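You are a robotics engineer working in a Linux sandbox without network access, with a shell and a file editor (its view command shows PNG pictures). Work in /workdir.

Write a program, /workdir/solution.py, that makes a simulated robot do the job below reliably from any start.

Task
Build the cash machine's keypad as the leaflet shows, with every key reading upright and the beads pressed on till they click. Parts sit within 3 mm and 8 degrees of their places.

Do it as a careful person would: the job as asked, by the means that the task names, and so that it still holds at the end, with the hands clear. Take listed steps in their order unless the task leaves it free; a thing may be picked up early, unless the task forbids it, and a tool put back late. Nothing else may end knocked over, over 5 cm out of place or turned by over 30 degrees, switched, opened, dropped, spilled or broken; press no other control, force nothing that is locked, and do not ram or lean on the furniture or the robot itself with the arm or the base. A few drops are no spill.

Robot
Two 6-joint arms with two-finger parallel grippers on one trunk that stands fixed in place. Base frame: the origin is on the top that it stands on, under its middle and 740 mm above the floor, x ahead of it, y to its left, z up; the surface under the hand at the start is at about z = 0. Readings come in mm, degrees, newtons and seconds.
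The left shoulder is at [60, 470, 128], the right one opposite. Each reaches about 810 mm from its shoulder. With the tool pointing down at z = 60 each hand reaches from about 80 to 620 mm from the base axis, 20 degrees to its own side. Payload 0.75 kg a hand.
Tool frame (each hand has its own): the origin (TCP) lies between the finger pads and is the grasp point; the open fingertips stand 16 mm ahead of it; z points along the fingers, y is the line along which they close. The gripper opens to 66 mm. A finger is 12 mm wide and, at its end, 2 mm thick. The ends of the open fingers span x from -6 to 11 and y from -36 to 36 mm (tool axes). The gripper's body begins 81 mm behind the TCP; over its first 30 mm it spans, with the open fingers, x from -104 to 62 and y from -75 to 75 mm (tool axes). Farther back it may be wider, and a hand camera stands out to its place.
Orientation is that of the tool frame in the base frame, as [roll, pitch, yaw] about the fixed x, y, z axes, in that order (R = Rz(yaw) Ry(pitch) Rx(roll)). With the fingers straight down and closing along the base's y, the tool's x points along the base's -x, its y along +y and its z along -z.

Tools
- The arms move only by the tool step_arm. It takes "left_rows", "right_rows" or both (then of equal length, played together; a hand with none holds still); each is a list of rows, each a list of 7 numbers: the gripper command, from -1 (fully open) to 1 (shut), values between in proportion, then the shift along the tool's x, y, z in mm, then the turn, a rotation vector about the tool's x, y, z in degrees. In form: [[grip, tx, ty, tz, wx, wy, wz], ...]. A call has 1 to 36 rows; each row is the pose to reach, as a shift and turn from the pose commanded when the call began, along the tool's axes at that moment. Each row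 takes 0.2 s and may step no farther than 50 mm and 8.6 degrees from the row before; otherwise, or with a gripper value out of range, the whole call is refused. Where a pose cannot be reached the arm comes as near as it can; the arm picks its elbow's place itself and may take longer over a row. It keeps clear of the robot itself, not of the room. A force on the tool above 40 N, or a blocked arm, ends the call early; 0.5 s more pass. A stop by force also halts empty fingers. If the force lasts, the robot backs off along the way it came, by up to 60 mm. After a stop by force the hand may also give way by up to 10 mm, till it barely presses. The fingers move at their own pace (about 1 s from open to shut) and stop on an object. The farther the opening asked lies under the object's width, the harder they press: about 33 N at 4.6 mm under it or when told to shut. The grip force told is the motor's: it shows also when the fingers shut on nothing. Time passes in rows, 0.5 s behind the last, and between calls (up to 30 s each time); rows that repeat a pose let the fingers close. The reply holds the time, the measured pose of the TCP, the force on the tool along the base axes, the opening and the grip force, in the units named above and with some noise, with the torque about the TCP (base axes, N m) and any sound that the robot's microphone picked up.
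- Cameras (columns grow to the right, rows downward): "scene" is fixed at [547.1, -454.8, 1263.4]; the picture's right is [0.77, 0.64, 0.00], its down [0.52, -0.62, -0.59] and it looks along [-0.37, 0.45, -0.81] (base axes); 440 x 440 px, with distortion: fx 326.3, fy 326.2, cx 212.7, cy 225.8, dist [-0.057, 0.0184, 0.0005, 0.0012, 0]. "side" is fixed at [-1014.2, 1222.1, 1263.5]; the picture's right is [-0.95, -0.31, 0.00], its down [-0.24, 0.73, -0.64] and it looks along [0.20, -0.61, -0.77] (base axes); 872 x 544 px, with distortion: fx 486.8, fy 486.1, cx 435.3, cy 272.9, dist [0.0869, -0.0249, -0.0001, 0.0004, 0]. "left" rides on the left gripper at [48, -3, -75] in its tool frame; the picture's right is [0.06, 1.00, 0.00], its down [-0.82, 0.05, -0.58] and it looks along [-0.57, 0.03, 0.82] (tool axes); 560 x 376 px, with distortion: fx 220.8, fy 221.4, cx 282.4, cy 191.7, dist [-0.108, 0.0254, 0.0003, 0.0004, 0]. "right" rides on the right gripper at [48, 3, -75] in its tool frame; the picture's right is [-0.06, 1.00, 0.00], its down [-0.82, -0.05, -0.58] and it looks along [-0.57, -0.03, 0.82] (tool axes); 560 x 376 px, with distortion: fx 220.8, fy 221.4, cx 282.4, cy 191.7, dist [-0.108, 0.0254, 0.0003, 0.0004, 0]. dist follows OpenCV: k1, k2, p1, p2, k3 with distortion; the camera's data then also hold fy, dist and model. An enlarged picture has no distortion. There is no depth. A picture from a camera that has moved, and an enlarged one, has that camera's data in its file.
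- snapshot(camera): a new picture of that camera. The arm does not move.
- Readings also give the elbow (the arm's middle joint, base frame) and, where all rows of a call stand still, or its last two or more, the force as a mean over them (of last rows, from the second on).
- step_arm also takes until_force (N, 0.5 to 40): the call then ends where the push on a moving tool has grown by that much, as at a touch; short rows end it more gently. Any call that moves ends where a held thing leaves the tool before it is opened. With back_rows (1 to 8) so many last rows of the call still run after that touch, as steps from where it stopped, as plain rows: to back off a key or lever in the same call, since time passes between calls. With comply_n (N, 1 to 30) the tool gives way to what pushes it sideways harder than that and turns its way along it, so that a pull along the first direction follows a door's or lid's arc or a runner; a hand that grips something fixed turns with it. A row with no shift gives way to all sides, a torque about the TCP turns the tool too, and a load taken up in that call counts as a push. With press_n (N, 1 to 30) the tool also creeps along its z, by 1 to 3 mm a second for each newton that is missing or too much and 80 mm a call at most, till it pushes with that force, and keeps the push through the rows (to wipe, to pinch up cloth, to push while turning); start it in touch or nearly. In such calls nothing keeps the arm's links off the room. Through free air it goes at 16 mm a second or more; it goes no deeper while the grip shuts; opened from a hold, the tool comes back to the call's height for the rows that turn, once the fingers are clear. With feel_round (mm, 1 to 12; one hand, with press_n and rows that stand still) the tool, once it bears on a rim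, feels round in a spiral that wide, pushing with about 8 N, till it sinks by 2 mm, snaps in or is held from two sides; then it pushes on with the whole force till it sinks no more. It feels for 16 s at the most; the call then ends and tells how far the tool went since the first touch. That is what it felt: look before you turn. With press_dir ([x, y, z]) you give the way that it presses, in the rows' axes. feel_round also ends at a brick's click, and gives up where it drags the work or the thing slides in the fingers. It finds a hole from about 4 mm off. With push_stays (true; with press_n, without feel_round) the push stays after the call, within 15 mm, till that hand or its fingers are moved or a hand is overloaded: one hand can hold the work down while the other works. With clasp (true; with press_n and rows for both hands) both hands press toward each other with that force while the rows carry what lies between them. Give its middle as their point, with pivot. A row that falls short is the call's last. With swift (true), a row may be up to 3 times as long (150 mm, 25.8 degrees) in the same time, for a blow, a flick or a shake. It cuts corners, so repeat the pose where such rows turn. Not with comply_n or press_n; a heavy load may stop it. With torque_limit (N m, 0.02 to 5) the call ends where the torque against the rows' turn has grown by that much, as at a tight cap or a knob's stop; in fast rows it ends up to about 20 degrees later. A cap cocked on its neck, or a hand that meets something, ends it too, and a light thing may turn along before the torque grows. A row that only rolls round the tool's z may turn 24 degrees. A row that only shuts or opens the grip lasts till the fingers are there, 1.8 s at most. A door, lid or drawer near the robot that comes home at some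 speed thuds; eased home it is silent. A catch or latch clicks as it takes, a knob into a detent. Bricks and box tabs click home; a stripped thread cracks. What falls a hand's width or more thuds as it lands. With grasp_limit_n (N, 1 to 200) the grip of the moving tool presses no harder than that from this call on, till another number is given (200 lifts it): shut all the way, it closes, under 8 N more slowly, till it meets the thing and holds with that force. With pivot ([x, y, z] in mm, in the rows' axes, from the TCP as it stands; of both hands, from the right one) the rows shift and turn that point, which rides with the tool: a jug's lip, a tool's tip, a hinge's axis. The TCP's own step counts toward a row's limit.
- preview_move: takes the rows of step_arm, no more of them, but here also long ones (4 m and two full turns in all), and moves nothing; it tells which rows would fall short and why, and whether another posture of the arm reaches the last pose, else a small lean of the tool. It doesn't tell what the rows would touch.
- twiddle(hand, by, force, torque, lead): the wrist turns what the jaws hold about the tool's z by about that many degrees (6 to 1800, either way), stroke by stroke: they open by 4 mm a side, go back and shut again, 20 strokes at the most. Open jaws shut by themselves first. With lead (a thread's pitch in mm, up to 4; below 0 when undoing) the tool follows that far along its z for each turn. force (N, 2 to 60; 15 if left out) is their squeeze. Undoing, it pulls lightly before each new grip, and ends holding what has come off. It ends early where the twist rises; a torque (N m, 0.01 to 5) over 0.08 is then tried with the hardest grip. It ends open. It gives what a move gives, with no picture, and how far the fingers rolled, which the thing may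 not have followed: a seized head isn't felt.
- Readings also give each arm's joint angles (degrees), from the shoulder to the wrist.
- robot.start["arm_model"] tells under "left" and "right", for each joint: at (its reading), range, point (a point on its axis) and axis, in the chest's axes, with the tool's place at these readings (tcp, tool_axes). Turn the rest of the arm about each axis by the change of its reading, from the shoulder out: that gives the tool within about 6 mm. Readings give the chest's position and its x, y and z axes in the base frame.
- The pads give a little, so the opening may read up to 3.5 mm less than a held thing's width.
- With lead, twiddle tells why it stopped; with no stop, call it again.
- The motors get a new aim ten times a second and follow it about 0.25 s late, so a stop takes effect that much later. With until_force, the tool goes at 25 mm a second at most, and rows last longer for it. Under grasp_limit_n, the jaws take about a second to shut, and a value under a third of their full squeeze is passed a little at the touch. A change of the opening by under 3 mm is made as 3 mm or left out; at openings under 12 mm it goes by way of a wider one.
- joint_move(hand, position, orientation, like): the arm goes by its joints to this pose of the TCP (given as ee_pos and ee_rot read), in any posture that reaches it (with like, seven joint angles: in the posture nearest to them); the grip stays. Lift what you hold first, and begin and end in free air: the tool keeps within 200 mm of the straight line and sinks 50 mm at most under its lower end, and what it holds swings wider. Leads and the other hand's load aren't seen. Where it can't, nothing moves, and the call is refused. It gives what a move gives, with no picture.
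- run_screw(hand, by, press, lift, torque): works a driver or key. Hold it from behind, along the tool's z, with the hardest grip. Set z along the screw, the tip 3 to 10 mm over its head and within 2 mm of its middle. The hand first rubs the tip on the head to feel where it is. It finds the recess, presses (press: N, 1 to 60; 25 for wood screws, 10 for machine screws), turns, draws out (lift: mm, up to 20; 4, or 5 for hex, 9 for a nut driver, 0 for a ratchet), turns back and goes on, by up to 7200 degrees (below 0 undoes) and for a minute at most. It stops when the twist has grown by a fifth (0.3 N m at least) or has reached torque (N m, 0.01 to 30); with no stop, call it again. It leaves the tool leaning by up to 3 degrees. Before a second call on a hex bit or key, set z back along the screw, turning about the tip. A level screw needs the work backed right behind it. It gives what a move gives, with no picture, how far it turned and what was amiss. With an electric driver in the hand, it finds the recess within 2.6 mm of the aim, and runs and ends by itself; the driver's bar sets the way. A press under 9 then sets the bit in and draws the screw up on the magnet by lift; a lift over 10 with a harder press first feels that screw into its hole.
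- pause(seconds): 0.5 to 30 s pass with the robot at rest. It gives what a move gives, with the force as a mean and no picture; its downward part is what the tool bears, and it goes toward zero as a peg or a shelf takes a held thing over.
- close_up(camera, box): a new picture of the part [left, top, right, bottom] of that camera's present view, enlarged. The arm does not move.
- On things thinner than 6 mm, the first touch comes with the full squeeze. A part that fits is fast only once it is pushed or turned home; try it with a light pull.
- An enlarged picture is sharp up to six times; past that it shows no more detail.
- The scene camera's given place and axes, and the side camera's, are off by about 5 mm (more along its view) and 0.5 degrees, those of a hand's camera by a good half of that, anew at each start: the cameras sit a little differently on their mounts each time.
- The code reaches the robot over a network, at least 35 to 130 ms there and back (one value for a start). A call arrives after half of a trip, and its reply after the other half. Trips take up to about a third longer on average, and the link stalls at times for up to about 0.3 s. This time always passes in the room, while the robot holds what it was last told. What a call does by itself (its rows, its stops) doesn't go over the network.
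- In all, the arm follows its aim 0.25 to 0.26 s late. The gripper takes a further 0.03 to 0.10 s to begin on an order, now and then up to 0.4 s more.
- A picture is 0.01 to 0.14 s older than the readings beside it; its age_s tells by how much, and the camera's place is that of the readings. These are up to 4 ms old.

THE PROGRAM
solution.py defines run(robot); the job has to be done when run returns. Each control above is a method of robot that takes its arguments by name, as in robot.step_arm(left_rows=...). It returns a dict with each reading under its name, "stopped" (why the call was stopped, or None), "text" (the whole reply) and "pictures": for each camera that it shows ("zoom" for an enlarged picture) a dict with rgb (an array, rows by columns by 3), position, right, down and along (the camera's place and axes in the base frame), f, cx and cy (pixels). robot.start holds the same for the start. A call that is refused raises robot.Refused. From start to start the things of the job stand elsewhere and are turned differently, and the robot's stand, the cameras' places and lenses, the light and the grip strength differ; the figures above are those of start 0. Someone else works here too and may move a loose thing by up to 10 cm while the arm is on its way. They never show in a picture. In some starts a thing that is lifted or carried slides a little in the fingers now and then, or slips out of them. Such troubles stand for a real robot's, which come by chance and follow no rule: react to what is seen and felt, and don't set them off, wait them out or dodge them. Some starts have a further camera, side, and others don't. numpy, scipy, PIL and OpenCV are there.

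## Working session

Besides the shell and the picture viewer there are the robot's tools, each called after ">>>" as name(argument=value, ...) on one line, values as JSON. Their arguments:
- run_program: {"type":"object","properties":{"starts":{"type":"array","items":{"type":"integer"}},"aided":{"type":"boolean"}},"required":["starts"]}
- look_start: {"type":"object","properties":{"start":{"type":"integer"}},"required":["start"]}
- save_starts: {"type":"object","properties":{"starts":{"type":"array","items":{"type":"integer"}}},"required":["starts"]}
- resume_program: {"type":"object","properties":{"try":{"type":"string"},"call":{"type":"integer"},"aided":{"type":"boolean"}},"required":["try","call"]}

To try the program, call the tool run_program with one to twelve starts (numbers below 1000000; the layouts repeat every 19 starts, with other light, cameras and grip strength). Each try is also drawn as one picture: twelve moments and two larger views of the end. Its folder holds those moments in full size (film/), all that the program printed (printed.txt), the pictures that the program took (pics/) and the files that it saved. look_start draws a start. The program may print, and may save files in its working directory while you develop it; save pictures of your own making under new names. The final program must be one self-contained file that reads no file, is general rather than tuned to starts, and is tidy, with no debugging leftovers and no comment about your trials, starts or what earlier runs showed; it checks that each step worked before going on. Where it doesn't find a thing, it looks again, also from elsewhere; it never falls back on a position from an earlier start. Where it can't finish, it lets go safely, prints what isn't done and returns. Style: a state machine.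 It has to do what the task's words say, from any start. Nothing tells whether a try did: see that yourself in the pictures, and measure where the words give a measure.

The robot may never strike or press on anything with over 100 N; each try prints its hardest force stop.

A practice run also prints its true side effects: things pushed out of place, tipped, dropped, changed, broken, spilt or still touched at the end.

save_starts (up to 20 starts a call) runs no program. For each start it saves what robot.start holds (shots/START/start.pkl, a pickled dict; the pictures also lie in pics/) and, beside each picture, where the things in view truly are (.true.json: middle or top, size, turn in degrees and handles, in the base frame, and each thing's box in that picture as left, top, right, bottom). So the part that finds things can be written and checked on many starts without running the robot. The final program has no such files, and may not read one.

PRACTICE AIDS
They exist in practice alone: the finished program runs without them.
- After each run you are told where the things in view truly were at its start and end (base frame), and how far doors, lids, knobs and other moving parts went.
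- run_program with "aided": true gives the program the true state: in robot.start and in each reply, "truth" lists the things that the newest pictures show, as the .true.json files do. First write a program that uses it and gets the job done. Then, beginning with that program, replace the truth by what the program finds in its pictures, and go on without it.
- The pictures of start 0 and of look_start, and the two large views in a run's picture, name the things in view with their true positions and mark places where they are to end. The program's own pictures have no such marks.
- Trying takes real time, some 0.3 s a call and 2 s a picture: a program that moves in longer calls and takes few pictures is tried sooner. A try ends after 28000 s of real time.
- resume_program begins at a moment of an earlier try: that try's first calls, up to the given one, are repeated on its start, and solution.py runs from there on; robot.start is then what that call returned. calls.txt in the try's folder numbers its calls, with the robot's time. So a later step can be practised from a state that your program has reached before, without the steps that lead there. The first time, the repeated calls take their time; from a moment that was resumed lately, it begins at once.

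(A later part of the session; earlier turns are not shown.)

```bash
cd /workdir; cat src/a_geom.py src/b_kin.py src/c_view.py
```

```text
"""Builds the cardboard keypad: switch, stick, frame, beads and keys, in the leaflet's order."""
import collections
import contextlib
import enum
import functools
import itertools
import math
import re
from dataclasses import dataclass, field

import cv2
import numpy as np
from scipy.ndimage import gaussian_filter1d
from scipy.spatial.transform import Rotation
from devlog import log, show, checkpoint  #dbg

# ---------------------------------------------------------------- geometry (mm, degrees)

X, Y, Z = np.eye(3)


def turn(vector):
    """Rotation matrix of a rotation vector in degrees."""
    return cv2.Rodrigues(np.radians(np.asarray(vector, float)))[0]


def turn_of(matrix):
    """Rotation vector, in degrees, of a rotation matrix or a pose."""
    return Rotation.from_matrix(matrix[:3, :3]).as_rotvec(degrees=True)


def pose(place=(0, 0, 0), axes=None):
    result = np.eye(4)
    result[:3, 3] = place
    if axes is not None:
        result[:3, :3] = axes
    return result


def flat(x, y, z, yaw=0.0):
    return pose((x, y, z), turn(Z * yaw))


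def inverse(frame):
    return pose(-frame[:3, :3].T @ frame[:3, 3], frame[:3, :3].T)


def apply(frame, points):
    return np.asarray(points, float) @ frame[:3, :3].T + frame[:3, 3]


def nudged(frame, step):
    """The pose turned about its own origin by step[:3] and shifted by step[3:], in outer axes."""
    return pose(frame[:3, 3] + step[3:], turn(step[:3]) @ frame[:3, :3])


def step_to(goal, start):
    """The step for which nudged(start, step) is goal."""
    return np.r_[turn_of(goal[:3, :3] @ start[:3, :3].T), goal[:3, 3] - start[:3, 3]]


def shifted(frame, offset):
    return pose(frame[:3, 3] + offset, frame[:3, :3])


def norm(vector):
    return float(np.linalg.norm(vector))


def unit(vector):
    return vector / (np.linalg.norm(vector, axis=-1, keepdims=True) + 1e-12)


def angle(a, b):
    return math.degrees(math.acos(max(-1.0, min(1.0, float(unit(a) @ unit(b))))))


def yaw_of(frame):
    return math.degrees(math.atan2(frame[1, 0] - frame[0, 1], frame[0, 0] + frame[1, 1]))


def wrap(value, period=360.0):
    return (value + period / 2) % period - period / 2


# ---------------------------------------------------------------- arm kinematics

SHOULDER = {"left": np.array([60.0, 470, 128]), "right": np.array([60.0, -470, 128])}
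UPPER_ARM = np.array([60.0, 0, 300])
FOREARM = 300.0
HAND = 199.7
REACH = 597.0
JOINT_LOW = np.array([-120.0, -80, 5, -100, 12, -171])
JOINT_HIGH = np.array([120.0, 66, 165, 100, 122, 171])
WAIST_LIMIT = 75.0
FOOT_GUARD = np.array([(0.0, 0, 2, 124), (-76, 0, -141, 152), (0, 34, -51, 153), (0, -34, -51, 153)])
DOWN = np.diag([-1.0, 1, -1])
FLANGE = turn(Y * -90) @ DOWN


def links(side, q):
    """Axis and a point on it for each joint, and the tool's pose."""
    waist = turn(Z * q[0])
    elbow = SHOULDER[side] + waist @ turn(Y * q[1]) @ UPPER_ARM
    forearm = waist @ turn(Y * (q[1] + q[2] - 90))
    wrist = elbow + forearm[:, 0] * FOREARM
    rolled = forearm @ turn(X * q[3])
    axes = rolled @ turn(Y * q[4]) @ turn(X * q[5]) @ FLANGE
    joints = [(Z, SHOULDER[side]), (waist[:, 1], SHOULDER[side]), (waist[:, 1], elbow),
              (forearm[:, 0], wrist), (rolled[:, 1], wrist), (axes[:, 2], wrist)]
    return joints, pose(wrist + HAND * axes[:, 2], axes)


def tool_at(side, q):
    return links(side, q)[1]


def joints_for(side, tool):
    """Elbow-up joint angles for a tool pose (or an array of them), and how far the wrist is from the shoulder."""
    x, y, z = np.moveaxis(tool[..., :3, 3] - HAND * tool[..., :3, 2] - SHOULDER[side], -1, 0)
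    upper, stretch = norm(UPPER_ARM), np.sqrt(x * x + y * y + z * z)
    span = np.clip(stretch, 20.0, upper + FOREARM - 1e-3)
    waist, rise = np.arctan2(y, x), np.arctan2(z, np.hypot(x, y))
    at_shoulder = np.arccos((upper ** 2 + span ** 2 - FOREARM ** 2) / (2 * upper * span))
    pitch = np.arccos((FOREARM ** 2 + span ** 2 - upper ** 2) / (2 * FOREARM * span)) - rise
    shoulder = np.pi / 2 - rise - at_shoulder - math.atan2(UPPER_ARM[0], UPPER_ARM[2])
    rows = np.moveaxis(tool[..., :3, :3] @ FLANGE.T, (-2, -1), (0, 1))
    outward, across = np.cos(waist) * rows[0] + np.sin(waist) * rows[1], np.cos(waist) * rows[1] - np.sin(waist) * rows[0]
    along, up = np.cos(pitch) * outward - np.sin(pitch) * rows[2], np.sin(pitch) * outward + np.cos(pitch) * rows[2]
    angles = (waist, shoulder, pitch + np.pi / 2 - shoulder,
              np.arctan2(across[0], -up[0]), np.arccos(np.clip(along[0], -1, 1)), np.arctan2(along[1], along[2]))
    return np.degrees(np.stack(angles, -1)), stretch


def room(side, q, stretch):
    """Degrees (or the like) that postures keep from the arm's limits; negative beyond them."""
    joints = np.minimum(q - JOINT_LOW, JOINT_HIGH - q).min(-1)
    waist = WAIST_LIMIT + np.sign(SHOULDER[side][1]) * q[..., 0]
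    return np.minimum(np.minimum(joints, waist), (REACH - stretch) / 3)


def foot_room(side, tool):
    """Roughly how far hands keep from the zone that the robot guards round the arm's own foot."""
    foot = np.einsum("...ij,...i->...j", tool[..., :3, :3], (*SHOULDER[side][:2], 27) - tool[..., :3, 3])
    return (np.linalg.norm(foot[..., None, :] - FOOT_GUARD[:, :3], axis=-1) - FOOT_GUARD[:, 3]).min(-1)

# ---------------------------------------------------------------- pictures

MAT_TOP = 8.0
GRID = 10.0


def camera_pose(picture):
    u, _, vt = np.linalg.svd(np.stack([picture["right"], picture["down"], picture["along"]], 1))
    return pose(picture["position"], u @ vt)


def blur(image, sigma):
    return cv2.GaussianBlur(image, (0, 0), sigma)


def disc(radius):
    size = 2 * max(1, int(round(radius))) + 1
    return cv2.getStructuringElement(cv2.MORPH_ELLIPSE, (size, size))


def morph(mask, operation, radius):
    return cv2.morphologyEx(mask.astype(np.uint8), operation, disc(radius)) > 0


def lookup(image, uv, outside=0.0):
    """Bilinear samples of an image at pixel positions of any shape."""
    points = np.asarray(uv, np.float32).reshape(-1, 2)
    count = len(points)
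    padded = np.zeros((count // 512 + 1, 512, 2), np.float32)
    padded.reshape(-1, 2)[:count] = points
    values = cv2.remap(image, padded, None, cv2.INTER_LINEAR, borderValue=(outside,) * 4)
    return values.reshape(-1, *image.shape[2:])[:count].reshape(*np.shape(uv)[:-1], *image.shape[2:])


class View:
    """A picture, the best known pose of its camera, and the pixels that the hand hides."""

    def __init__(self, picture, camera):
        self.rgb = picture["rgb"].astype(np.float32)
        self.shape = self.rgb.shape[:2]
        self.focal = np.array([picture["f"], picture.get("fy", picture["f"])])
        self.centre = np.array([picture["cx"], picture["cy"]]) - 0.5
        self.lens = np.array(picture.get("dist", np.zeros(5)), float)
        self.camera = camera
        self.hidden = np.zeros(self.shape, bool)
        self.registered = False
        self._cache = {}

    @property
    def eye(self):
        return self.camera[:3, 3]

    def local(self, points):
        return (np.asarray(points, float) - self.eye) @ self.camera[:3, :3]

    def project(self, points):
        local = self.local(points)
        xy = local[..., :2] / np.maximum(local[..., 2:], 1e-3)
        if self.lens.any():
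            k1, k2, p1, p2, _ = self.lens
            x, y = np.moveaxis(np.clip(xy, -4, 4), -1, 0)
            r2 = x * x + y * y
            bend = 1 + k1 * r2 + k2 * r2 * r2
            xy = np.stack([x * bend + 2 * p1 * x * y + p2 * (r2 + 2 * x * x),
                           y * bend + p1 * (r2 + 2 * y * y) + 2 * p2 * x * y], -1)
        return xy * self.focal + self.centre

    def rays(self, uv):
        """Camera-frame rays, with z = 1, through pixels."""
        uv = np.asarray(uv, float)
        matrix = np.array([[self.focal[0], 0, self.centre[0]], [0, self.focal[1], self.centre[1]], [0, 0, 1]])
        xy = cv2.undistortPointsIter(uv.reshape(-1, 1, 2), matrix, self.lens, None, None, (3, 20, 1e-6))
        return np.concatenate([xy.reshape(uv.shape), np.ones(uv.shape[:-1] + (1,))], -1)

    def on_level(self, uv, height):
        """Where the rays through pixels meet a level plane."""
        rays = self.rays(uv) @ self.camera[:3, :3].T
        return self.eye + rays * ((height - self.eye[2]) / np.minimum(rays[..., 2:], -1e-3))

    def scale(self, point):
        """Pixels per millimetre at a point."""
        return self.focal[0] / max(self.local(point)[2], 20.0)

    def free(self, uv, border=2):
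        """Whether pixels lie in the picture and are not hidden."""
        inside = (uv >= border).all(-1) & (uv < np.array(self.shape[::-1]) - 1 - border).all(-1)
        column, row = np.moveaxis(np.where(inside[..., None], uv + 0.5, 0).astype(int), -1, 0)
        return inside & ~self.hidden[row, column]

    def cover(self, *hulls):
        """Mask of the pixels that convex bodies cover."""
        mask = np.zeros(self.shape, np.uint8)
        for points in hulls:
            local = self.local(points)
            points = points[local[:, 2] > 0.3 * np.linalg.norm(local, axis=1)]
            if len(points) > 2:
                uv = np.clip(self.project(points), -4000, 4000)
                cv2.fillConvexPoly(mask, cv2.convexHull(np.round(uv).astype(np.int32)), 1)
        return mask > 0

    def _cached(self, name, make):
        if name not in self._cache:
            self._cache[name] = make()
        return self._cache[name]

    @property
    def log(self):
        return self._cached("log", lambda: np.log(self.rgb + 6))

    @property
    def grey(self):
        return self._cached("grey", lambda: self.log @ np.float32([0.4, 0.45, 0.15]))

    @property
    def colours(self):
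        return self._cached("colours", lambda: Colours(self.rgb))


class Colours:
    """Masks of the colours on the bench, from the red and blue shares of each pixel."""

    def __init__(self, rgb):
        smooth = blur(rgb, 0.9)
        logs = np.log(smooth + 3)
        red, blue = logs[..., 0] - logs[..., 1], logs[..., 2] - logs[..., 1]
        self.light = smooth.max(-1)
        self.warmth = red - blue
        self.mat = (red < -0.15) & (blue < -0.08) & (blue > -0.6) & (self.warmth < 0.25)
        self.lime = (red < 0.0) & (blue < -0.7)
        self.red = (red > 0.42) & (blue > np.maximum(-0.5 * red - 0.15, 0.25 - 1.1 * red))
        self.orange = (red > 0.45) & (blue < -0.5 * red - 0.3) & ~self.red
        self.yellow = (red > 0.1) & (red < 0.48) & (blue < -0.76)
        self.warm = (self.warmth > np.where(self.light > 250, 0.27, 0.42)) & ~self.mat
        self.grey = (np.abs(self.warmth - 0.1) < 0.24) & (red > -0.15)
        self.black = (red > -0.15) & (self.light < 0.3 * np.percentile(self.light[::4, ::4], 80))


def grid_pose(view):
    """Camera pose that makes the mat's ruling square, its covariance, and where the heavy lines are."""
    mat = morph(view.colours.mat & ~view.hidden, cv2.MORPH_ERODE, 2)
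    if mat.sum() < 2500:
        return None
    light, weight = np.log(view.rgb.sum(2) + 10), mat.astype(np.float32)
    sigma = float(np.clip(view.focal[0] * 2 / max(view.eye[2], 60), 1.5, 6))
    relief = np.clip(light - blur(light * weight, sigma) / (blur(weight, sigma) + 1e-4), -0.12, 0.3)
    rows, columns = np.nonzero(mat)
    chosen = np.random.default_rng(0).permutation(len(rows))[:30000]
    rows, columns = rows[chosen], columns[chosen]
    rays, relief = view.rays(np.c_[columns, rows]), relief[rows, columns]
    camera = view.camera
    for absolute in (False,) * 4 + (True,) * 3:
        world = rays @ camera[:3, :3].T
        sink = np.maximum(-world[:, 2], 1e-3)
        depth = (camera[2, 3] - MAT_TOP) / sink
        sharp = depth / view.focal[0] * np.linalg.norm(world, axis=1) / sink < 2.6
        if sharp.sum() < 1500:
            return None
        spots = (camera[:2, 3] + world[:, :2] * depth[:, None])[sharp]
        design, misses, trust = _grid_equations(camera, spots, relief[sharp], absolute)
        if len(misses) < 100:
            return None
        weights = trust ** 2
        for spread in (2.0, 1.0, 0.5, 0.3, 0.3):
            normal = design.T @ (design * weights[:, None]) + np.diag([0.3] * 3 + [1e-3, 1e-3, 1e-2])
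            step = np.linalg.solve(normal, design.T @ (weights * misses))
            left = misses - design @ step
            weights = trust ** 2 / (1 + (left / spread) ** 2) ** 2
        camera = nudged(camera, step)
    if np.mean(np.abs(left) < 0.5) < 0.75:
        return None
    heavy = []
    for values in spots.T:
        line = np.round(values / GRID)
        near = np.abs(values - GRID * line) < 1
        index = line[near].astype(int) % 5
        strength = np.bincount(index, relief[sharp][near], 5) / (np.bincount(index, None, 5) + 20)
        second, best = np.sort(strength)[-2:]
        heavy.append(GRID * np.argmax(strength) if second < 0.85 * best else None)
    return camera, 70 * np.linalg.inv(normal), heavy


def _grid_equations(camera, spots, relief, absolute):
    """Linear equations for a camera step from the local phase of the ruling in 5 mm cells."""
    cells = ((spots - spots.min(0)) / 5).astype(int)
    shape = cells.max(0) + 1
    index = cells[:, 0] * shape[1] + cells[:, 1]

    def gather(values):
        sums = np.bincount(index, values, shape.prod()).reshape(shape)
        return cv2.GaussianBlur(sums, (0, 0), 1.5, borderType=cv2.BORDER_CONSTANT)

    wave = 2 * np.pi / GRID
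    count = gather(np.ones(len(relief))) + 1e-6
    noise = np.sqrt(gather(relief ** 2) / 28 + 1e-9)
    arm = np.stack([gather(spots[:, 0]) / count, gather(spots[:, 1]) / count, np.full(shape, MAT_TOP)], -1)
    arm -= camera[:3, 3]
    motion = np.stack([np.radians(np.cross(axis, arm)) for axis in np.eye(3)]
                      + [np.broadcast_to(axis, arm.shape) for axis in np.eye(3)], -1)
    equations = []
    for axis in range(2):
        phasor = gather(relief * np.cos(wave * spots[:, axis])) + 1j * gather(relief * np.sin(wave * spots[:, axis]))
        clear = np.minimum(np.abs(phasor) / noise, 8) * (count > 5)
        slope = motion[..., axis, :] - motion[..., 2, :] * arm[..., axis, None] / arm[..., 2:]
        if absolute:
            use = clear > 2.5
            mean = np.angle((phasor / np.abs(phasor + 1e-12) * clear ** 2)[use].sum())
            equations.append((slope[use], -(np.angle(phasor * np.exp(-1j * mean))[use] + mean) / wave, clear[use]))
            continue
        for a, b in ((np.s_[2:, :], np.s_[:-2, :]), (np.s_[:, 2:], np.s_[:, :-2])):
            both = np.minimum(clear[a], clear[b])
            use = both > 2.5
            equations.append(((slope[a] - slope[b])[use], -np.angle(phasor[a] * phasor[b].conj())[use] / wave, both[use]))
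    return [np.concatenate(column) for column in zip(*equations)]
```

```bash
cd /workdir; cat src/d_arm.py src/e_edges.py
```

```text
# ---------------------------------------------------------------- the hand's shape (tool frame)

TIP = 16.0
TIP_OFFSET = 2.5
FULL_OPENING = 66.0


def finger_section(back):
    """Least and greatest x, inner face and outer face of a finger, so far behind its tip."""
    return -min(5 + 0.36 * back, 30), 5 + 0.2 * back, 0.1 * back, 1.7 + 0.45 * back


def box_points(low, high, spacing):
    """Points on the faces of a box."""
    ticks = [np.linspace(a, b, int((b - a) / spacing) + 2) for a, b in zip(low, high)]
    points = np.stack(np.meshgrid(*ticks), -1).reshape(-1, 3)
    return points[((points == low) | (points == high)).any(1)]


def finger_points(opening, backs):
    points = []
    for back in backs:
        low, high, inner, outer = finger_section(back)
        points += [(x, sign * (opening / 2 + y), TIP - back) for x in np.linspace(low, high, 5)
                   for y in (inner, (inner + outer) / 2, outer) for sign in (-1, 1)]
    return np.array(points)


HAND_BODY = np.concatenate([
    box_points((-28, -80, -105), (28, 80, -72), 18), box_points((28, -24, -100), (62, 24, -62), 18),
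    box_points((-108, -24, -135), (-55, 24, -90), 18), box_points((-35, -40, -230), (35, 40, -105), 40)])


def finger_mask(view, mount, opening, margin=1.5):
    """Pixels of a hand camera that its own fingers hide."""
    height, width = view.shape
    pixels = np.stack(np.meshgrid(np.arange(1.5, width, 4), np.arange(1.5, height, 4)), -1)
    rays = (view.rays(pixels) @ mount[:3, :3].T).astype(np.float32)
    slopes = rays[..., :2] / np.maximum(rays[..., 2:], 0.02)
    mask = np.zeros(pixels.shape[:2], bool)
    for back in np.r_[-margin, 0:20:1.0, 20:88:2.0]:
        low, high, inner, outer = finger_section(max(back, 0))
        x, y = np.moveaxis(mount[:2, 3] + slopes * (TIP - back - mount[2, 3]), -1, 0)
        across = np.abs(y) - opening / 2
        outer += 3 * max(back - 44, 0)
        mask |= (x > low - margin) & (x < high + margin) & (across > inner - margin) & (across < outer + margin)
    return cv2.resize(mask.astype(np.uint8), (width, height), interpolation=cv2.INTER_NEAREST) > 0


# ---------------------------------------------------------------- arms

class Calibration:
    """Kalman filter for how far a tool truly is from its reading; smooth in the arm's posture."""

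    SPREAD = np.array([3.0] * 6 + [6.0] * 3 + [3.0] * 3 + [4.0] * 3 + [0.4] * 3 + [0.2] * 2 + [2.0] * 2 + [0.7] * 4)
    LOCAL = np.array([0.08, 0.08, 0.08, 0.5, 0.5, 0.5])

    def __init__(self, side):
        self.side = side
        self.state = np.zeros(len(self.SPREAD) + 6)
        self.covariance = np.diag(np.r_[self.SPREAD, self.LOCAL] ** 2)
        self.last = np.zeros(6)

    def _terms(self, reading):
        """Effect of each error source on the tool, the posture, and how much of the last local error holds."""
        q = joints_for(self.side, reading)[0]
        joints, tool = links(self.side, q)
        place, axes = tool[:3, 3], tool[:3, :3]
        shoulder, elbow, wrist = joints[1][1], joints[2][1], joints[3][1]
        spin_axes = np.array([axis for axis, _ in joints] + list(axes.T) + [X, Y])
        pivots = np.array([point for _, point in joints] + [place] * 3 + [shoulder] * 2)
        spins = np.c_[spin_axes, np.radians(np.cross(spin_axes, place - pivots))]
        ways = np.concatenate([np.eye(3), axes.T, turn(Z * q[0]).T, unit(np.array([elbow - shoulder, wrist - elbow]))])
        slides = np.c_[np.zeros_like(ways), ways]
        load = (np.cross(0.6 * place + 0.4 * wrist - pivots[1:5], -Z) * spin_axes[1:5]).sum(1) / 300
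        kept = math.exp(-norm((q - self.last) * [1, 1, 1, 1, 1, 0.4]) / 40)
        return np.concatenate([spins[:6], slides[:9], spins[6:], slides[9:], spins[1:5] * load[:, None]]).T, q, kept

    def error(self, reading):
        terms, _, kept = self._terms(reading)
        return terms @ self.state[:-6] + kept * self.state[-6:]

    def true(self, reading):
        return nudged(reading, self.error(reading))

    def reading_for(self, tool, rounds=3):
        reading = tool
        for _ in range(rounds):
            reading = nudged(tool, -self.error(reading))
        return reading

    def doubt(self, reading):
        """Covariance of true(reading)."""
        terms, _, kept = self._terms(reading)
        design = np.c_[terms, kept * np.eye(6)]
        return design @ self.covariance @ design.T + np.diag(self.LOCAL ** 2 * (1 - kept ** 2))

    def loosen(self):
        self.covariance += np.diag(np.r_[0.3 * self.SPREAD, self.LOCAL] ** 2)

    def learn(self, reading, tool, covariance):
        terms, self.last, kept = self._terms(reading)
        fade = np.r_[np.ones(len(self.SPREAD)), np.full(6, kept)]
        self.state *= fade
        self.covariance *= np.outer(fade, fade)
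        self.covariance[-6:, -6:] += np.diag(self.LOCAL ** 2 * (1 - kept ** 2) + (0.2 * self.LOCAL) ** 2)
        design = np.c_[terms, np.eye(6)]
        gain = self.covariance @ design.T @ np.linalg.inv(design @ self.covariance @ design.T + covariance)
        self.state += gain @ (step_to(tool, reading) - design @ self.state)
        self.covariance -= gain @ design @ self.covariance
        self.covariance = (self.covariance + self.covariance.T) / 2


def moved_covariance(covariance, offset):
    """Covariance of a pose step, taken about a point so far from the one it was given for."""
    change = np.eye(6)
    change[3:, :3] = np.radians(np.cross(np.eye(3), offset)).T
    return change @ covariance @ change.T


class Trouble(Exception):
    """A step did not work out."""


class Arm:
    """One arm with its gripper and camera. Poses are true ones unless they are called readings."""

    def __init__(self, robot, side):
        self.robot, self.side = robot, side
        self.sign = 1 if side == "left" else -1
        self.calibration = Calibration(side)
        self.note(robot.pause(seconds=1))
        self.aim = self.q.copy()
        self.grip = -1.0
        picture = robot.snapshot(camera=side)["pictures"][side]
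        self.mount = shifted(inverse(self.reading) @ camera_pose(picture), -TIP_OFFSET * X)
        self.mounted = False
        self.lens = View(picture, np.eye(4))

    def note(self, reply):
        axes = Rotation.from_euler("xyz", reply[self.side + "_ee_rot"], degrees=True).as_matrix()
        self.reading = pose(reply[self.side + "_ee_pos"], axes)
        self.q = joints_for(self.side, self.reading)[0]
        self.opening = reply[self.side + "_gripper_width"]
        self.force = np.array(reply[self.side + "_ft_force"])
        self.text = reply["text"]
        self.given_mount = None

    @property
    def tool(self):
        return self.calibration.true(self.reading)

    def joints(self, tool, rounds=3):
        return joints_for(self.side, self.calibration.reading_for(tool, rounds))

    def room(self, tool):
        return room(self.side, *self.joints(tool))

    def rows(self, aims):
        origin = inverse(tool_at(self.side, self.aim))
        steps = [origin @ tool_at(self.side, q) for q in aims]
        return {self.side + "_rows": [[float(v) for v in (self.grip, *step[:3, 3], *turn_of(step))] for step in steps]}

    def clears_foot(self, tools):
        """Whether the robot lets the hand take these poses; it is asked if they lie near the arm's foot."""
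        if foot_room(self.side, np.array(tools)).min() > 25:
            return True
        path = [self.joints(tool)[0] for tool in tools]
        lead_in = list(np.linspace(self.aim, path[0], 5)[1:-1])
        text = self.robot.preview_move(**self.rows(lead_in + path))["text"]
        return all(int(row) <= len(lead_in) for row in re.findall(r"\d+", text.split("(")[0]))

    def send(self, aims, **options):
        """Plays joint aims as rows. Returns whether they were cut short."""
        for first in range(0, len(aims), 20):
            chunk = aims[first:first + 20]
            reply = self.robot.step_arm(**self.rows(chunk), **options)
            self.note(reply)
            self.aim = chunk[-1].copy()
            if reply["stopped"] or "out of reach" in self.text:
                self.aim = self.q.copy()
                return True
        return False

    def with_lead(self, path):
        """Aims that run ahead of a joint path by the play that friction gives each joint."""
        play = np.array([0.13, 0.0, 0.3, 0.12, 0.2, 0.13])
        side, previous, aims = np.zeros(6), self.q, []
        for q in path:
            play[1] = 0.55 + 0.01 * max(q[1], 0)
            side = np.clip(side + (q - previous) / [0.05, 0.06, 0.07, 0.12, 0.12, 0.2], -1, 1)
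            aims.append(q + play * side)
            previous = q
        return aims

    def paced(self, path, speed):
        """A joint path from the present posture, resampled into rows that start and end gently."""
        path = np.array([self.q, *path])
        tools = [tool_at(self.side, q) for q in path]
        steps = np.array([step_to(b, a) for a, b in zip(tools, tools[1:])])
        rows = np.maximum(np.linalg.norm(steps[:, 3:], axis=1) / speed, np.linalg.norm(steps[:, :3], axis=1) / 5.8)
        marks = np.r_[0, np.cumsum(rows + 1e-6)]
        pace = np.ones(int(marks[-1]) + 2)
        pace[[0, -1]] = 0.5
        ticks = np.cumsum(pace) / pace.sum() * marks[-1]
        return list(np.array([np.interp(ticks, marks, column) for column in path.T]).T)

    def follow(self, path, speed):
        """Runs a joint path through free air and ends with every joint slack in its play."""
        aims = self.with_lead(self.paced(path, speed))
        if self.send(self.bridged(aims + [aims[-1], path[-1]])):
            raise Trouble("a move of the %s arm was cut short" % self.side)
        self.aim += 0.5 * (self.q - self.aim)

    def bridged(self, aims):
        """The aims, led in from the present one if that lies far off, as after a push."""
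        gap = step_to(tool_at(self.side, aims[0]), tool_at(self.side, self.aim))
        count = int(max(norm(gap[3:]) / 40, norm(gap[:3]) / 7)) + 1
        return [self.aim + (aims[0] - self.aim) * k / count for k in range(1, count)] + aims

    def line(self, goal):
        """Joint path of a straight move."""
        start, end = self.reading, self.calibration.reading_for(goal)
        step = step_to(end, start)
        count = int(max(norm(step[3:]) / 10, norm(step[:3]) / 5)) + 1
        return [joints_for(self.side, nudged(start, step * k / count))[0] for k in range(1, count + 1)]

    def slide(self, goal, speed=10.0):
        self.follow(self.line(goal), speed)

    def settle(self, goal, sideways=0.6, height=1.2, tries=4, speed=6.0):
        """Repeats short moves until the fingertips are at the goal; returns whether they are."""
        for attempt in range(tries + 1):
            miss = step_to(goal @ pose(Z * TIP), self.tool @ pose(Z * TIP))
            if norm(miss[3:5]) < sideways and abs(miss[5]) < height and norm(miss[:3]) < 0.8:
                return True
            if attempt < tries:
                self.slide(goal, speed)
        return False

    def set_opening(self, opening):
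        self.grip = float(np.clip(1 - 2 * opening / FULL_OPENING, -1, 1))
        self.send([self.aim, self.aim])

    def picture(self, around=None, radius=0.0):
        """A picture of the hand's camera; enlarged to a ball of that radius if a point is given."""
        if around is None:
            picture = self.robot.snapshot(camera=self.side)["pictures"][self.side]
        else:
            self.lens.camera = self.tool @ self.mount
            height, width = self.lens.shape
            half = float(np.clip(radius * self.lens.scale(around), height / 12, height / 2 - 1))
            half = np.array([half * width / height, half])
            middle = np.clip(self.lens.project(around), half, np.array([width, height]) - half)
            box = [int(round(value)) for value in (*(middle - half), *(middle + half))]
            picture = self.robot.close_up(camera=self.side, box=box)["pictures"]["zoom"]
        if self.given_mount is None:
            self.given_mount = inverse(self.reading) @ camera_pose(picture)
        self.reading = camera_pose(picture) @ inverse(self.given_mount)
        self.q = joints_for(self.side, self.reading)[0]
        view = View(picture, self.tool @ self.mount)
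        view.hidden = finger_mask(view, self.mount, self.opening)
        return view


# ---------------------------------------------------------------- fitting a pose to edges

LINE, FALL, RISE, STEP = range(4)


@dataclass
class Edges:
    """Points on curves of a body, with the direction across each curve and what is seen there:
    a dark LINE, a FALL or RISE of brightness in that direction, or any STEP of colour."""
    points: np.ndarray
    across: np.ndarray
    along: np.ndarray
    look: np.ndarray

    def __add__(self, other):
        return Edges(*(np.concatenate(pair) for pair in zip(vars(self).values(), vars(other).values())))

    def __getitem__(self, chosen):
        return Edges(*(values[chosen] for values in vars(self).values()))


def segment(start, end, across, look, spacing=2.0):
    start, end = np.array(start, float), np.array(end, float)
    count = max(2, int(norm(end - start) / spacing))
    points = start + (end - start) * ((np.arange(count) + 0.5) / count)[:, None]
    return Edges(points, np.tile(across, (count, 1)).astype(float), np.tile(unit(end - start), (count, 1)),
                 np.full(count, look))


def rectangle(middle, half, look, corner=0.0, spacing=2.0):
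    """The straight sides of a level rectangle; across points outward."""
    sides = []
    for out, way, depth, length in ((X, Y, *half), (-X, Y, *half), (Y, X, *half[::-1]), (-Y, X, *half[::-1])):
        centre = np.array(middle, float) + out * depth
        sides.append(segment(centre - way * (length - corner), centre + way * (length - corner), out, look, spacing))
    return sum(sides[1:], sides[0])


def circle(middle, radius, look, count=20):
    turns = np.arange(count) * 2 * np.pi / count
    out = np.c_[np.cos(turns), np.sin(turns), np.zeros(count)]
    return Edges(middle + out * radius, out, np.cross(Z, out), np.full(count, look))


def find_edges(view, frame, edges, reach):
    """Searches across each edge point. Returns rows of equations for a step of the pose (right side in mm),
    which points found an edge, and which were in sight."""
    points = apply(frame, edges.points)
    uv = view.project(points)
    moves = np.stack([view.project(points + 0.5 * axis) - uv for axis in np.eye(3)], 1) * 2
    along = np.einsum("ni,nij->nj", edges.along @ frame[:3, :3].T, moves)
    across = np.einsum("ni,nij->nj", edges.across @ frame[:3, :3].T, moves)
    normal = unit(np.c_[-along[:, 1], along[:, 0]])
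    normal *= np.where((normal * across).sum(1) < 0, -1, 1)[:, None]
    scale = view.focal[0] / np.maximum(view.local(points)[:, 2], 20)
    typical = float(np.median(scale))
    sigma = max(0.9, 0.22 * typical)
    pad = int(6 * sigma) + 1
    span = int(2 * max(reach * typical, 2.0))
    offsets = np.arange(-span - pad, span + pad + 1) / 2
    samples = (uv[:, None, None] + normal[:, None, None] * offsets[None, None, :, None]
               + along[:, None, None] * np.linspace(-0.8, 0.8, 5)[None, :, None, None])
    in_sight = view.free(samples[:, 2, [pad // 2, span + pad, -pad // 2]]).all(1)
    profile = lookup(view.rgb, samples).mean(1)
    profile /= profile.mean(1, keepdims=True) + 6
    slope = gaussian_filter1d(profile, 2 * sigma, axis=1, order=1) * 5 * sigma
    grey = np.float32([0.4, 0.45, 0.15])
    trough = gaussian_filter1d(profile @ grey, 2 * sigma, axis=1, order=2) * 10 * sigma ** 2
    tint = np.linalg.norm(slope - slope.mean(-1, keepdims=True), axis=-1)
    responses = np.stack([trough, -slope @ grey, slope @ grey, np.hypot(slope @ grey, 3 * tint)])
    response = responses[edges.look, np.arange(len(uv)), pad - 1:len(offsets) - pad + 1]
    offsets = offsets[pad:-pad]
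    middle = response[:, 1:-1]
    peaks = (middle >= response[:, :-2]) & (middle > response[:, 2:])
    merit = np.where(peaks, np.minimum(middle, 0.5 + 0.2 * middle), 0) * np.exp(-(2 * offsets / span) ** 2)
    best, row = merit.argmax(1), np.arange(len(uv))
    before, top, after = (response[row, best + k] for k in range(3))
    miss = (offsets[best] + 0.25 * np.clip((after - before) / (2 * top - before - after + 1e-9), -1, 1)) / scale
    found = in_sight & (merit[row, best] > 0.02) & (top > np.where(edges.look == LINE, 0.08, 0.05))
    shift = np.einsum("nij,nj->ni", moves, normal) / scale[:, None]
    return np.c_[np.radians(np.cross(points - frame[:3, 3], shift)), shift], miss, found, in_sight


@dataclass
class Fit:
    pose: np.ndarray
    support: float
    seen: float
    covariance: np.ndarray = None


def fit_edges(views, frame, edges_of, prior, reaches, anchor=None):
    """Moves a pose until its edges lie on those of the pictures. edges_of(view, pose) gives the visible
    edges; prior is the covariance (or the spreads) of the pose about the anchor, or about where it starts."""
    anchor = frame if anchor is None else anchor
    stiffness = np.linalg.inv(prior) if np.ndim(prior) == 2 else np.diag(1 / np.square(np.array(prior, float)))
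    for reach in reaches:
        parts = [find_edges(view, frame, edges_of(view, frame), reach) for view in views]
        design, miss, found, in_sight = (np.concatenate(column) for column in zip(*parts))
        pull, step = stiffness @ step_to(anchor, frame), np.zeros(6)
        grain = max(0.15, 0.35 / min(view.scale(frame[:3, 3]) for view in views))
        for spread in np.geomspace(reach, max(reach / 5, grain), 5):
            weights = found / (1 + ((miss - design @ step) / spread) ** 2) ** 2 / max(grain, reach / 8) ** 2
            normal = design.T @ (design * weights[:, None]) + stiffness
            step = np.linalg.solve(normal, design.T @ (weights * miss) + pull)
        frame = nudged(frame, step)
    agreeing = found & (np.abs(miss - design @ step) < 2.5 * grain)
    return Fit(frame, agreeing.sum() / max(in_sight.sum(), 1), in_sight.mean(), np.linalg.inv(normal))


def finger_edges(opening):
    """The outline that the fingertips show to their camera."""
    edges = []
    for sign in (-1, 1):
        def corner(back, x, y):
            section = finger_section(back)
            return section[x], sign * (opening / 2 - 0.1 + section[y]), TIP - back
        edges += [segment(corner(0, 0, 2), corner(0, 1, 2), -sign * Y, RISE, 0.7)[1:-1],
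                  segment(corner(1, 0, 2), corner(30, 0, 2), -sign * Y, RISE, 1.5),
                  segment(corner(1, 1, 3), corner(22, 1, 3), X, RISE, 1.5)]
    return sum(edges[1:], edges[0])


def fit_mount(arm, views):
    """Corrects the camera's place on the hand by where it sees the open fingers; returns whether it could."""
    edges = finger_edges(arm.opening)
    for view in views:
        view.camera, view.hidden = arm.mount, np.zeros(view.shape, bool)
    fits = [fit_edges(views[1::3], pose(start), lambda *_: edges, (0.4, 0.4, 0.4, 4, 4, 4), (5, 3, 2, 1, 0.7), np.eye(4))
            for start in ((0, 0, 0), (4, 3, 0), (4, -3, 0), (-4, 3, 0), (-4, -3, 0))]
    best = max(fits, key=lambda fit: fit.support)
    if best.support > 0.7:
        arm.mount = inverse(best.pose) @ arm.mount
    hidden = finger_mask(views[0], arm.mount, arm.opening)
    for view in views:
        view.hidden = hidden
    return best.support > 0.7
```

```bash
cd /workdir; cat src/f_parts.py src/g_find.py | cut -c1-200
```

```text
# ---------------------------------------------------------------- the kit (as drawn in the leaflet)

HALF = {"key": (13, 13, 10.5), "cancel": (20, 15, 10.5), "confirm": (26, 15, 10.5), "switch": (10, 10, 6),
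        "stick": (15, 9, 7.5), "bead": (8.5, 8.5, 7.5), "frame": (76, 102, 3)}
HALF = {kind: np.array(half, float) for kind, half in HALF.items()}
CORNERS = np.array(list(itertools.product((-1, 1), repeat=3)), float)
TONGUE_MIDDLE, TONGUE_HALF = np.array([-33.5, 0, 8.5]), np.array([48.5, 9, 1])
BASE_TOP = 32.0
FRAME_RACK, FRAME_THICKNESS = 20.0, 6.0
POCKET_MIDDLE, POCKET_HALF = np.array([0, -55.0, 0]), np.array([57.8, 26.9])
POCKET_DEPTH, RECESS_DEPTH = 15.0, 3.0
PEGS = np.array([(62.0, 91, 0), (-62, 91, 0), (0, -92, 0)])
PEG_HEIGHT = 17.0
PLAY = 0.6
KEY_PITCH = 38.0
KEY_SEATS = {str(n + 1): np.array([KEY_PITCH * (1 - n // 3), 66 - KEY_PITCH * (n % 3), 0]) for n in range(9)}
KEY_SEATS.update(confirm=np.array([-25.0, -56, 0]), cancel=np.array([31.0, -56, 0]))
RECESSES = {"switch": np.array([-32.0, -56, -POCKET_DEPTH]), "stick": np.array([32.0, -56, -POCKET_DEPTH])}
ORDER = ["switch", "stick", "frame", "bead 1", "bead 2", "bead 3", *KEY_SEATS]


def kind_of(name):
    return "key" if name.isdigit() else name.split()[0]


def seat_of(name):
    """Pose of a seated part in the base's frame."""
    kind = kind_of(name)
    if kind == "bead":
        floor = PEGS[int(name[-1]) - 1] + Z * FRAME_THICKNESS
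    elif name in RECESSES:
        floor = RECESSES[name] - Z * RECESS_DEPTH
    else:
        floor = KEY_SEATS.get(name, 0 * Z)
    return pose(floor + Z * HALF[kind][2])


def ring(radius, height, count=12):
    return circle(Z * height, radius, LINE, count).points


def rounded(half, radius, height):
    """A level rectangle with rounded corners."""
    return np.array([(*(corner[:2] * (half[:2] - radius + radius * np.array([math.cos(t), math.sin(t)]))), height)
                     for corner in CORNERS[::2] for t in np.radians([0, 45, 90])])


def block(half, radius, chamfer, rise):
    """A block with rounded corners whose lower edges are taken off."""
    return np.concatenate([rounded(half, radius, half[2]), rounded(half, radius, rise - half[2]),
                           rounded(half - chamfer, max(radius - chamfer, 0.1), -half[2])])


SOLIDS = {kind: [block(HALF[kind], 3.0, 0.8, 2.5)] for kind in ("key", "cancel", "confirm")}
SOLIDS["frame"] = [block(HALF["frame"], 3.0, 0.0, 1.0)]
SOLIDS["switch"] = [block(HALF["switch"], 0.8, 0.7, 0.8), np.r_[ring(6, 6), ring(6, 9)]]
SOLIDS["stick"] = [CORNERS * HALF["stick"], TONGUE_MIDDLE + np.concatenate(
    [rounded(TONGUE_HALF, radius, height)[part] for radius, part in ((8.9, np.s_[:6]), (0.1, np.s_[6:])) for height in (-1, 1)])]
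SOLIDS["bead"] = [np.concatenate([ring(r, sign * z, 20) for r, z in ((8.5, 4.8), (6.1, 7.5)) for sign in (-1, 1)])]
BASE_SOLID = CORNERS * (76, 102, 12) - Z * 12


@dataclass(eq=False)
class Part:
    """A piece of the kit. Its pose is that of the middle of its block, with z up and x ahead when it is seated."""
    kind: str
    pose: np.ndarray
    name: str = None
    seated: bool = False

    @property
    def place(self):
        return self.pose[:3, 3]

    def solids(self, frame=None):
        return [apply(self.pose if frame is None else frame, solid) for solid in SOLIDS[self.kind]]


def base_edges(view=None, frame=None):
    return rectangle(0 * Z, (76, 102), FALL, 10, 3) + rectangle(POCKET_MIDDLE, POCKET_HALF, RISE, 3)


def frame_edges(view=None, frame=None):
    edges = rectangle(3 * Z, HALF["frame"][:2], FALL, 10, 3)
    for name, seat in KEY_SEATS.items():
        edges += rectangle(seat + 3 * Z, HALF[kind_of(name)][:2] + PLAY, RISE, 4, 3)
    return edges

# ---------------------------------------------------------------- finding parts in pictures

PEN_INSET = {"key": 1.75, "cancel": 1.4, "confirm": 1.4}
PLATE_HALF, PLATE_TOP = 9.1, 6.5
BORE = 3.2
PATCH = 11.5 - np.stack(np.meshgrid(np.arange(24), np.arange(24), indexing="ij"), -1)
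PATCH_CELL = {"key": (0.8, 0.8), "cancel": (0.5, 1.0), "confirm": (0.5, 1.0)}
# The writing on the keys, as 24 rows of 24 bits.
GLYPHS = {
    "1": "0000000000400000e00001e00007e0000ee0001cc00038c00070c00000c00000c00001c0"
         "000180000180000180000180000300000300000300000300000200000000000000000000",
    "2": "000f80001fe00018f00000300000380000380000300000700000700001e00003c0000f80"
         "001e0000780000f00001c00003f80001ffc0001fe0000000000000000000000000000000",
    "3": "000000000e00003fe0003ff00000700000700000700000700000f00007e0000fc00003c0"
         "0000e000006000006000806001c0e000e0c000f380007f80003e00000000000000000000",
    "4": "00c00000c00001c00001c00001c00001c00001c70001870001870001830001c30001ff00"
         "00ff00007f00000300000300000300000300000300000300000000000000000000000000",
    "5": "00000000ffc000ffc001c3c001c00001c00001c00000f80000fe00000f800003800001c0"
         "0000c00000c00001c00001c001c18001ff8000ff00003e00000000000000000000000000",
    "6": "000180000300000600000e00000c00001800003800003000007000007f0000ff8000e180"
         "00c0c000c0c000c1c000e180007f80007f00001c00000000000000000000019f8001f000",
    "7": "000000000000007000007c00000f00000380000180000180001f00000fe0000360000300"
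         "000300000600000600000600000600000600000600000400000000000000000000000000",
    "8": "003e0000ff8000c18000c0c000c0c000e180007380003f00001e00007e0000e70000c380"
         "01818001818001018001818001c38000ff00003c00000000000000000000000000000000",
    "9": "000000003f00007f8000e18000c18000c18000c18000c300006300007f00003f00000300"
         "00030000030000018000038000038000018000038000010000000000000001ff8001f900",
    "cancel": "00000000000000000000000000000000000438000478000440000440000443b9b443bbf4"
              "42aa5442aa7442aa6442aa447baabe73abb2208100000000000000000000000000000000",
    "confirm": "00000000000000000000000000000000000000040030060070020040000042ef5647effe"
               "45e3aa45022a45062a45062a77062a220208000000000000000000000000000000000000",
}


def outline(view, frame, solids, spacing=1.5):
    """Edges of the silhouette that a body of convex solids shows to a view."""
    hulls, rims = [], []
    for solid in solids:
        uv = view.project(apply(frame, solid)).astype(np.float32)
        order = cv2.convexHull(uv, returnPoints=False).ravel()
        corners = solid[np.r_[order, order[0]]]
        sides = np.diff(corners, axis=0)
        marks = np.r_[0, np.cumsum(np.linalg.norm(sides, axis=1))]
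        ticks = np.arange(spacing / 2, marks[-1], spacing)
        side = np.searchsorted(marks, ticks) - 1
        points = corners[side] + unit(sides[side]) * (ticks - marks[side])[:, None]
        hulls.append(uv[order])
        rims.append(Edges(points, unit(points - solid.mean(0)), unit(sides[side]), np.full(len(ticks), STEP)))
    if len(solids) == 1:
        return rims[0]
    outer = [[cv2.pointPolygonTest(hull, point, True) < -0.3 for point in view.project(apply(frame, rim.points)).tolist()]
             for rim, hull in zip(rims, hulls[::-1])]
    return rims[0][np.array(outer[0])] + rims[1][np.array(outer[1])]


def part_edges(kind):
    """The function that gives the edges which a view shows of a kind of part."""
    half = HALF[kind]
    if kind == "switch":
        marks = circle(9 * Z, 6, STEP) + rectangle(PLATE_TOP * Z, (PLATE_HALF,) * 2, FALL, 1, 1.5)
    elif kind == "stick":
        marks = rectangle(TONGUE_MIDDLE + Z, TONGUE_HALF[:2], STEP, 8, 3)
    elif kind in PEN_INSET:
        marks = rectangle(half[2] * Z, half[:2] - PEN_INSET[kind], LINE, 2.5, 1.5)

    def visible(view, frame):
        sight = unit(apply(inverse(frame), view.eye))
        edges = outline(view, frame, SOLIDS[kind])
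        if kind == "bead":
            return edges + circle(math.copysign(half[2], sight[2]) * Z, BORE, RISE)
        return edges + marks if sight[2] > 0.3 else edges

    return frame_edges if kind == "frame" else visible


def quadrangles(view, point, radius):
    """Corners of the smooth four-sided patches that a view shows near a point."""
    scale, middle = view.scale(point), view.project(point)
    sigma = max(1.0, 0.2 * scale)
    smooth = blur(view.log, sigma)
    slope = np.hypot(cv2.Sobel(smooth, -1, 1, 0), cv2.Sobel(smooth, -1, 0, 1)).max(-1) * sigma / 3.2
    found = []
    for threshold in (0.05, 0.09, 0.16, 0.28):
        count, labels, stats, centres = cv2.connectedComponentsWithStats((slope < threshold).astype(np.uint8), connectivity=4)
        for label in range(1, count):
            if not 60 < stats[label, 4] / scale ** 2 < 2200 or norm(centres[label] - middle) > radius * scale:
                continue
            rim = cv2.findContours((labels == label).astype(np.uint8), cv2.RETR_EXTERNAL, cv2.CHAIN_APPROX_NONE)[0][0]
            corners = four_corners(rim)
            if corners is not None and all(np.abs(corners.mean(0) - other.mean(0)).max() > scale or abs(
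                    cv2.contourArea(corners) / cv2.contourArea(other) - 1) > 0.12 for other in found):
                found.append(corners)
    return found


def four_corners(contour):
    """Corners of a contour that is a quadrangle with rounded corners, counterclockwise in the picture."""
    hull = cv2.convexHull(contour, clockwise=True)[:, 0].astype(np.float32)
    area = cv2.contourArea(hull)
    if len(hull) < 4 or cv2.contourArea(contour) < 0.6 * area:
        return None
    first, second = np.unravel_index(np.linalg.norm(hull[:, None] - hull, axis=-1).argmax(), (len(hull),) * 2)
    aside = (hull - hull[first]) @ ((hull[second] - hull[first])[::-1] * (1, -1))
    tips = sorted({first, second, aside.argmax(), aside.argmin()})
    if len(tips) < 4:
        return None
    lines = []
    for start, end in zip(tips, tips[1:] + [tips[0] + len(hull)]):
        chain = hull[np.arange(start, end + 1) % len(hull)]
        marks = np.r_[0, np.cumsum(np.linalg.norm(np.diff(chain, axis=0), axis=1))]
        ends = [[np.interp(share * marks[-1], marks, values) for values in chain.T] + [1] for share in (0.22, 0.78)]
        lines.append(np.cross(*ends))
    corners = np.cross(lines, np.roll(lines, 1, 0))
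    if np.abs(corners[:, 2]).min() < 1e-6:
        return None
    corners = (corners[:, :2] / corners[:, 2:]).astype(np.float32)
    return corners if cv2.isContourConvex(corners) and 0.97 < cv2.contourArea(corners) / area < 1.13 else None


def face_poses(view, corners, half):
    """Poses of a level rectangle, seen from above, that has these corners in a view."""
    rays = np.ascontiguousarray(view.rays(corners)[:, :2])
    model = np.array([(1, 1, 0), (-1, 1, 0), (-1, -1, 0), (1, -1, 0)], float) * (*half, 0)
    for start in range(1 if half[0] == half[1] else 2):
        _, turns, places, errors = cv2.solvePnPGeneric(model, np.roll(rays, start, 0), np.eye(3), None, flags=cv2.SOLVEPNP_IPPE)
        for vector, place, error in zip(turns, places, errors.ravel()):
            if error * place[2, 0] < min(0.6, 0.12 + 2.5 * errors.min() * place[2, 0]):
                yield view.camera @ pose(place.ravel(), cv2.Rodrigues(vector)[0])


def face_patch(view, frame, kind):
    """The middle of a key's face, straightened, as the share of light that ink takes away."""
    points = apply(frame, np.dstack([PATCH * PATCH_CELL[kind], np.full(PATCH.shape[:2], HALF[kind][2])]))
    patch = lookup(blur(view.grey, max(0.5, 0.25 * view.scale(frame[:3, 3]))), view.project(points))
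    return cv2.morphologyEx(patch, cv2.MORPH_BLACKHAT, disc(3))


def glyph(name):
    bits = np.unpackbits(np.frombuffer(bytes.fromhex(GLYPHS[name]), np.uint8))
    return bits.reshape(PATCH.shape[:2]).astype(np.float32)


def read_face(view, frame, kind):
    """How well the writing on a face matches a key's, that key's name, and its pose with the writing upright."""
    patch = cv2.copyMakeBorder(blur(face_patch(view, frame, kind), 0.6), 1, 1, 1, 1, cv2.BORDER_CONSTANT)
    readings = [(float(cv2.matchTemplate(np.rot90(patch, -quarters).copy(), blur(glyph(name), 0.7), cv2.TM_CCOEFF_NORMED).max()),
                 name, quarters)
                for name in GLYPHS if kind_of(name) == kind for quarters in range(0, 4, 1 if kind == "key" else 2)]
    score, name, quarters = max(readings)
    return score, name, frame @ flat(0, 0, 0, 90 * quarters)


def keys_in(view, point, radius):
    """The keys near a point whose faces a view shows, the clearest first."""
    found = []
    for corners in quadrangles(view, point, radius):
        for kind, inset in PEN_INSET.items():
            for face in face_poses(view, corners, HALF[kind][:2] - inset - 0.7):
                frame = face @ pose(-Z * HALF[kind][2])
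                if abs(frame[2, 3] - point[2]) < 25:
                    fit = fit_edges([view], frame, part_edges(kind), (8, 8, 8, 5, 5, 5), (1.2, 0.8, 0.5))
                    score, name, frame = read_face(view, fit.pose, kind)
                    if fit.support > 0.55 and score > (0.75 if kind == "key" else 0.6):
                        found.append((score + fit.support, Part(kind, frame, name)))
    keys = []
    for _, key in sorted(found, key=lambda entry: -entry[0]):
        if all(norm(key.place - other.place) > 18 for other in keys):
            keys.append(key)
    return keys


def resting_axes(kind):
    """Attitudes in which a part may lie on the bench."""
    def spun(axes, period, step=15):
        return [turn(Z * yaw) @ axes for yaw in range(0, period, step)]

    if kind == "bead":
        return [np.eye(3)] + spun(turn(X * 90), 180, 30)
    if kind == "switch":
        leaning = [turn(way * 24) @ axes for way in (X, -X, Y, -Y) for axes in spun(np.eye(3), 90)]
        return spun(np.eye(3), 90) + spun(turn(X * 90), 360) + leaning
    if kind == "stick":
        return [axes for tilt in (0 * X, 15 * Y, -13 * Y, 90 * X, -90 * X) for axes in spun(turn(tilt), 360, 8)]
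    lying = spun(turn(X * 90), 180, 12)
    return lying + (spun(np.eye(3), 90) if kind == "key" else spun(turn(Y * 90), 180, 12) + spun(np.eye(3), 180))


WARM, RED, BLACK, PLAIN = range(4)


def painted(kind, frame, eye):
    """Convex pieces of a part with their colours, those at the back first."""
    sight = apply(inverse(frame), eye)
    if kind == "switch":
        body, button = (SOLIDS[kind][0], BLACK), (SOLIDS[kind][1], RED)
        plate = CORNERS * (PLATE_HALF, PLATE_HALF, 0) + PLATE_TOP * Z, PLAIN
        return [body, plate, button] if sight[2] > 6 else [button, body]
    return [(solid, RED if kind == "bead" else WARM) for solid in SOLIDS[kind]]


def paints(view, point):
    """Masks of card, red and dark in a view, as they show near a point."""
    colours = view.colours
    card = morph(colours.warm & ~colours.red | colours.lime, cv2.MORPH_CLOSE, 1.2 * view.scale(point))
    around = view.cover(point + CORNERS * (40, 40, 0)) & ~view.hidden
    usual = np.percentile(colours.light[around], 65) if around.any() else 0
    dark = (colours.light < usual * np.where(colours.mat, 0.38, 0.68)) & ~card & ~colours.red
    return np.dstack([card, colours.red, dark]).astype(np.float32)


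def colour_match(view, kind, frame):
    """The share of a part's silhouette that has the colours it should have."""
    masks, labels = paints(view, frame[:3, 3]), np.full(view.shape, PLAIN)
    for solid, colour in painted(kind, frame, view.eye):
        labels[view.cover(apply(frame, solid))] = colour
    rows, columns = np.nonzero((labels != PLAIN) & ~view.hidden)
    return float(masks[rows, columns, labels[rows, columns]].mean()) if len(rows) else 0.0


def shape_guesses(kind, views, point, reach, grounds):
    """Resting poses near a point, with how well their silhouettes match the views' colours; the best first."""
    cell, half = (1.5, 48) if kind == "stick" else (1.0, 26 + int(HALF[kind][0]))
    cells = int(reach / cell)
    ticks = np.arange(-half - cells, half + cells + 1) * cell
    level = point + np.dstack([*np.meshgrid(ticks, ticks, indexing="ij"), np.zeros((len(ticks),) * 2)])
    maps = [np.where(view.free(uv)[..., None], lookup(paints(view, point), uv), np.float32(0.3))
            for view in views for uv in [view.project(level)]]
    middle = np.concatenate(SOLIDS[kind]).mean(0)
    guesses = []
    for axes, ground in itertools.product(resting_axes(kind), grounds):
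        lowest = (np.concatenate(SOLIDS[kind]) @ axes[2]).min()
        frame = pose((*(point - axes @ middle)[:2], ground - lowest), axes)
        score = np.zeros((2 * cells + 1,) * 2)
        for view, masks in zip(views, maps):
            labels = np.full((2 * half + 1,) * 2, 255, np.uint8)
            for solid, colour in painted(kind, frame, view.eye):
                rays = apply(frame, solid) - view.eye
                spots = (view.eye + rays * (point[2] - view.eye[2]) / rays[:, 2:] - point)[:, 1::-1] / cell + half
                cv2.fillConvexPoly(labels, cv2.convexHull(np.round(8 * spots).astype(np.int32)), colour, shift=3)
            band = morph(labels < 255, cv2.MORPH_DILATE, 3) & (labels == 255) | (labels == PLAIN)
            shown = [colour for colour in (WARM, RED, BLACK) if (labels == colour).any()]
            for colour in shown:
                pattern = (labels == colour) / (labels == colour).sum() - band / band.sum()
                score += cv2.matchTemplate(masks[..., colour], pattern.astype(np.float32), cv2.TM_CCORR) / len(shown)
        best = np.unravel_index(np.argmax(score), score.shape)
        guesses.append((float(score.max()) / len(views), shifted(frame, (*(np.array(best) - cells) * cell, 0))))
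    return sorted(guesses, key=lambda guess: -guess[0])


def fit_shape(kind, views, point, reach, grounds):
    """The best fit of a kind of part to the views near a point, and how convincing it is, from 0 to 1."""
    options = []
    for score, frame in shape_guesses(kind, views, point, reach, grounds)[:12]:
        if score > 0.4:
            fit = fit_edges(views, frame, part_edges(kind), (6, 6, 8, 3, 3, 1.5), (2.5, 1.5, 1.0, 0.6))
            options.append((score * fit.support, fit))
    return max(options, key=lambda option: option[0], default=(0.0, None))


def refit(views, kind, frame, prior):
    """Fit of a part that should be close to a pose, or None if the last view does not show it there."""
    best = None
    for start in (0 * X, 4 * X, -4 * X, 4 * Y, -4 * Y):
        fit = fit_edges(views, shifted(frame, start), part_edges(kind), prior, (3, 2, 1.2, 0.8, 0.5), frame)
        if best is None or fit.support > best.support:
            best = fit
        if best.support > 0.85:
            break
    shown = kind == "frame" or colour_match(views[-1], kind, best.pose) > 0.45
    log('   refit', kind, best.support, best.seen, shown, step_to(best.pose, frame))  #dbg
    show(views[-1], kind, best.pose)  #dbg
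    return best if shown and best.support > 0.55 and best.seen > 0.3 else None


def at_rest(views, kind, frame, levels):
    """A fitted pose, made exactly level and set on its ground if it nearly is so."""
    if kind == "bead":
        side = unit(np.cross(Z, frame[:3, 2]) + 1e-6 * Y)
        frame = pose(frame[:3, 3], np.c_[np.cross(side, frame[:3, 2]), side, frame[:3, 2]])
    up = frame[:3, np.abs(frame[2, :3]).argmax()]
    up = up * np.sign(up[2])
    if angle(up, Z) > (12 if kind == "bead" else 6):
        return frame
    level = pose(frame[:3, 3], turn(unit(np.cross(up, Z)) * angle(up, Z)) @ frame[:3, :3])
    lowest = apply(level, np.concatenate(SOLIDS[kind]))[:, 2].min()
    drop = min((ground - lowest for ground in levels), key=abs)
    if abs(drop) > 3:
        return frame
    sight = frame[:3, 3] - views[-1].eye
    level = shifted(level, sight * drop / sight[2])
    return fit_edges(views, level, part_edges(kind), (0.02, 0.02, 3, 2, 2, 0.02), (1.0, 0.6)).pose
```

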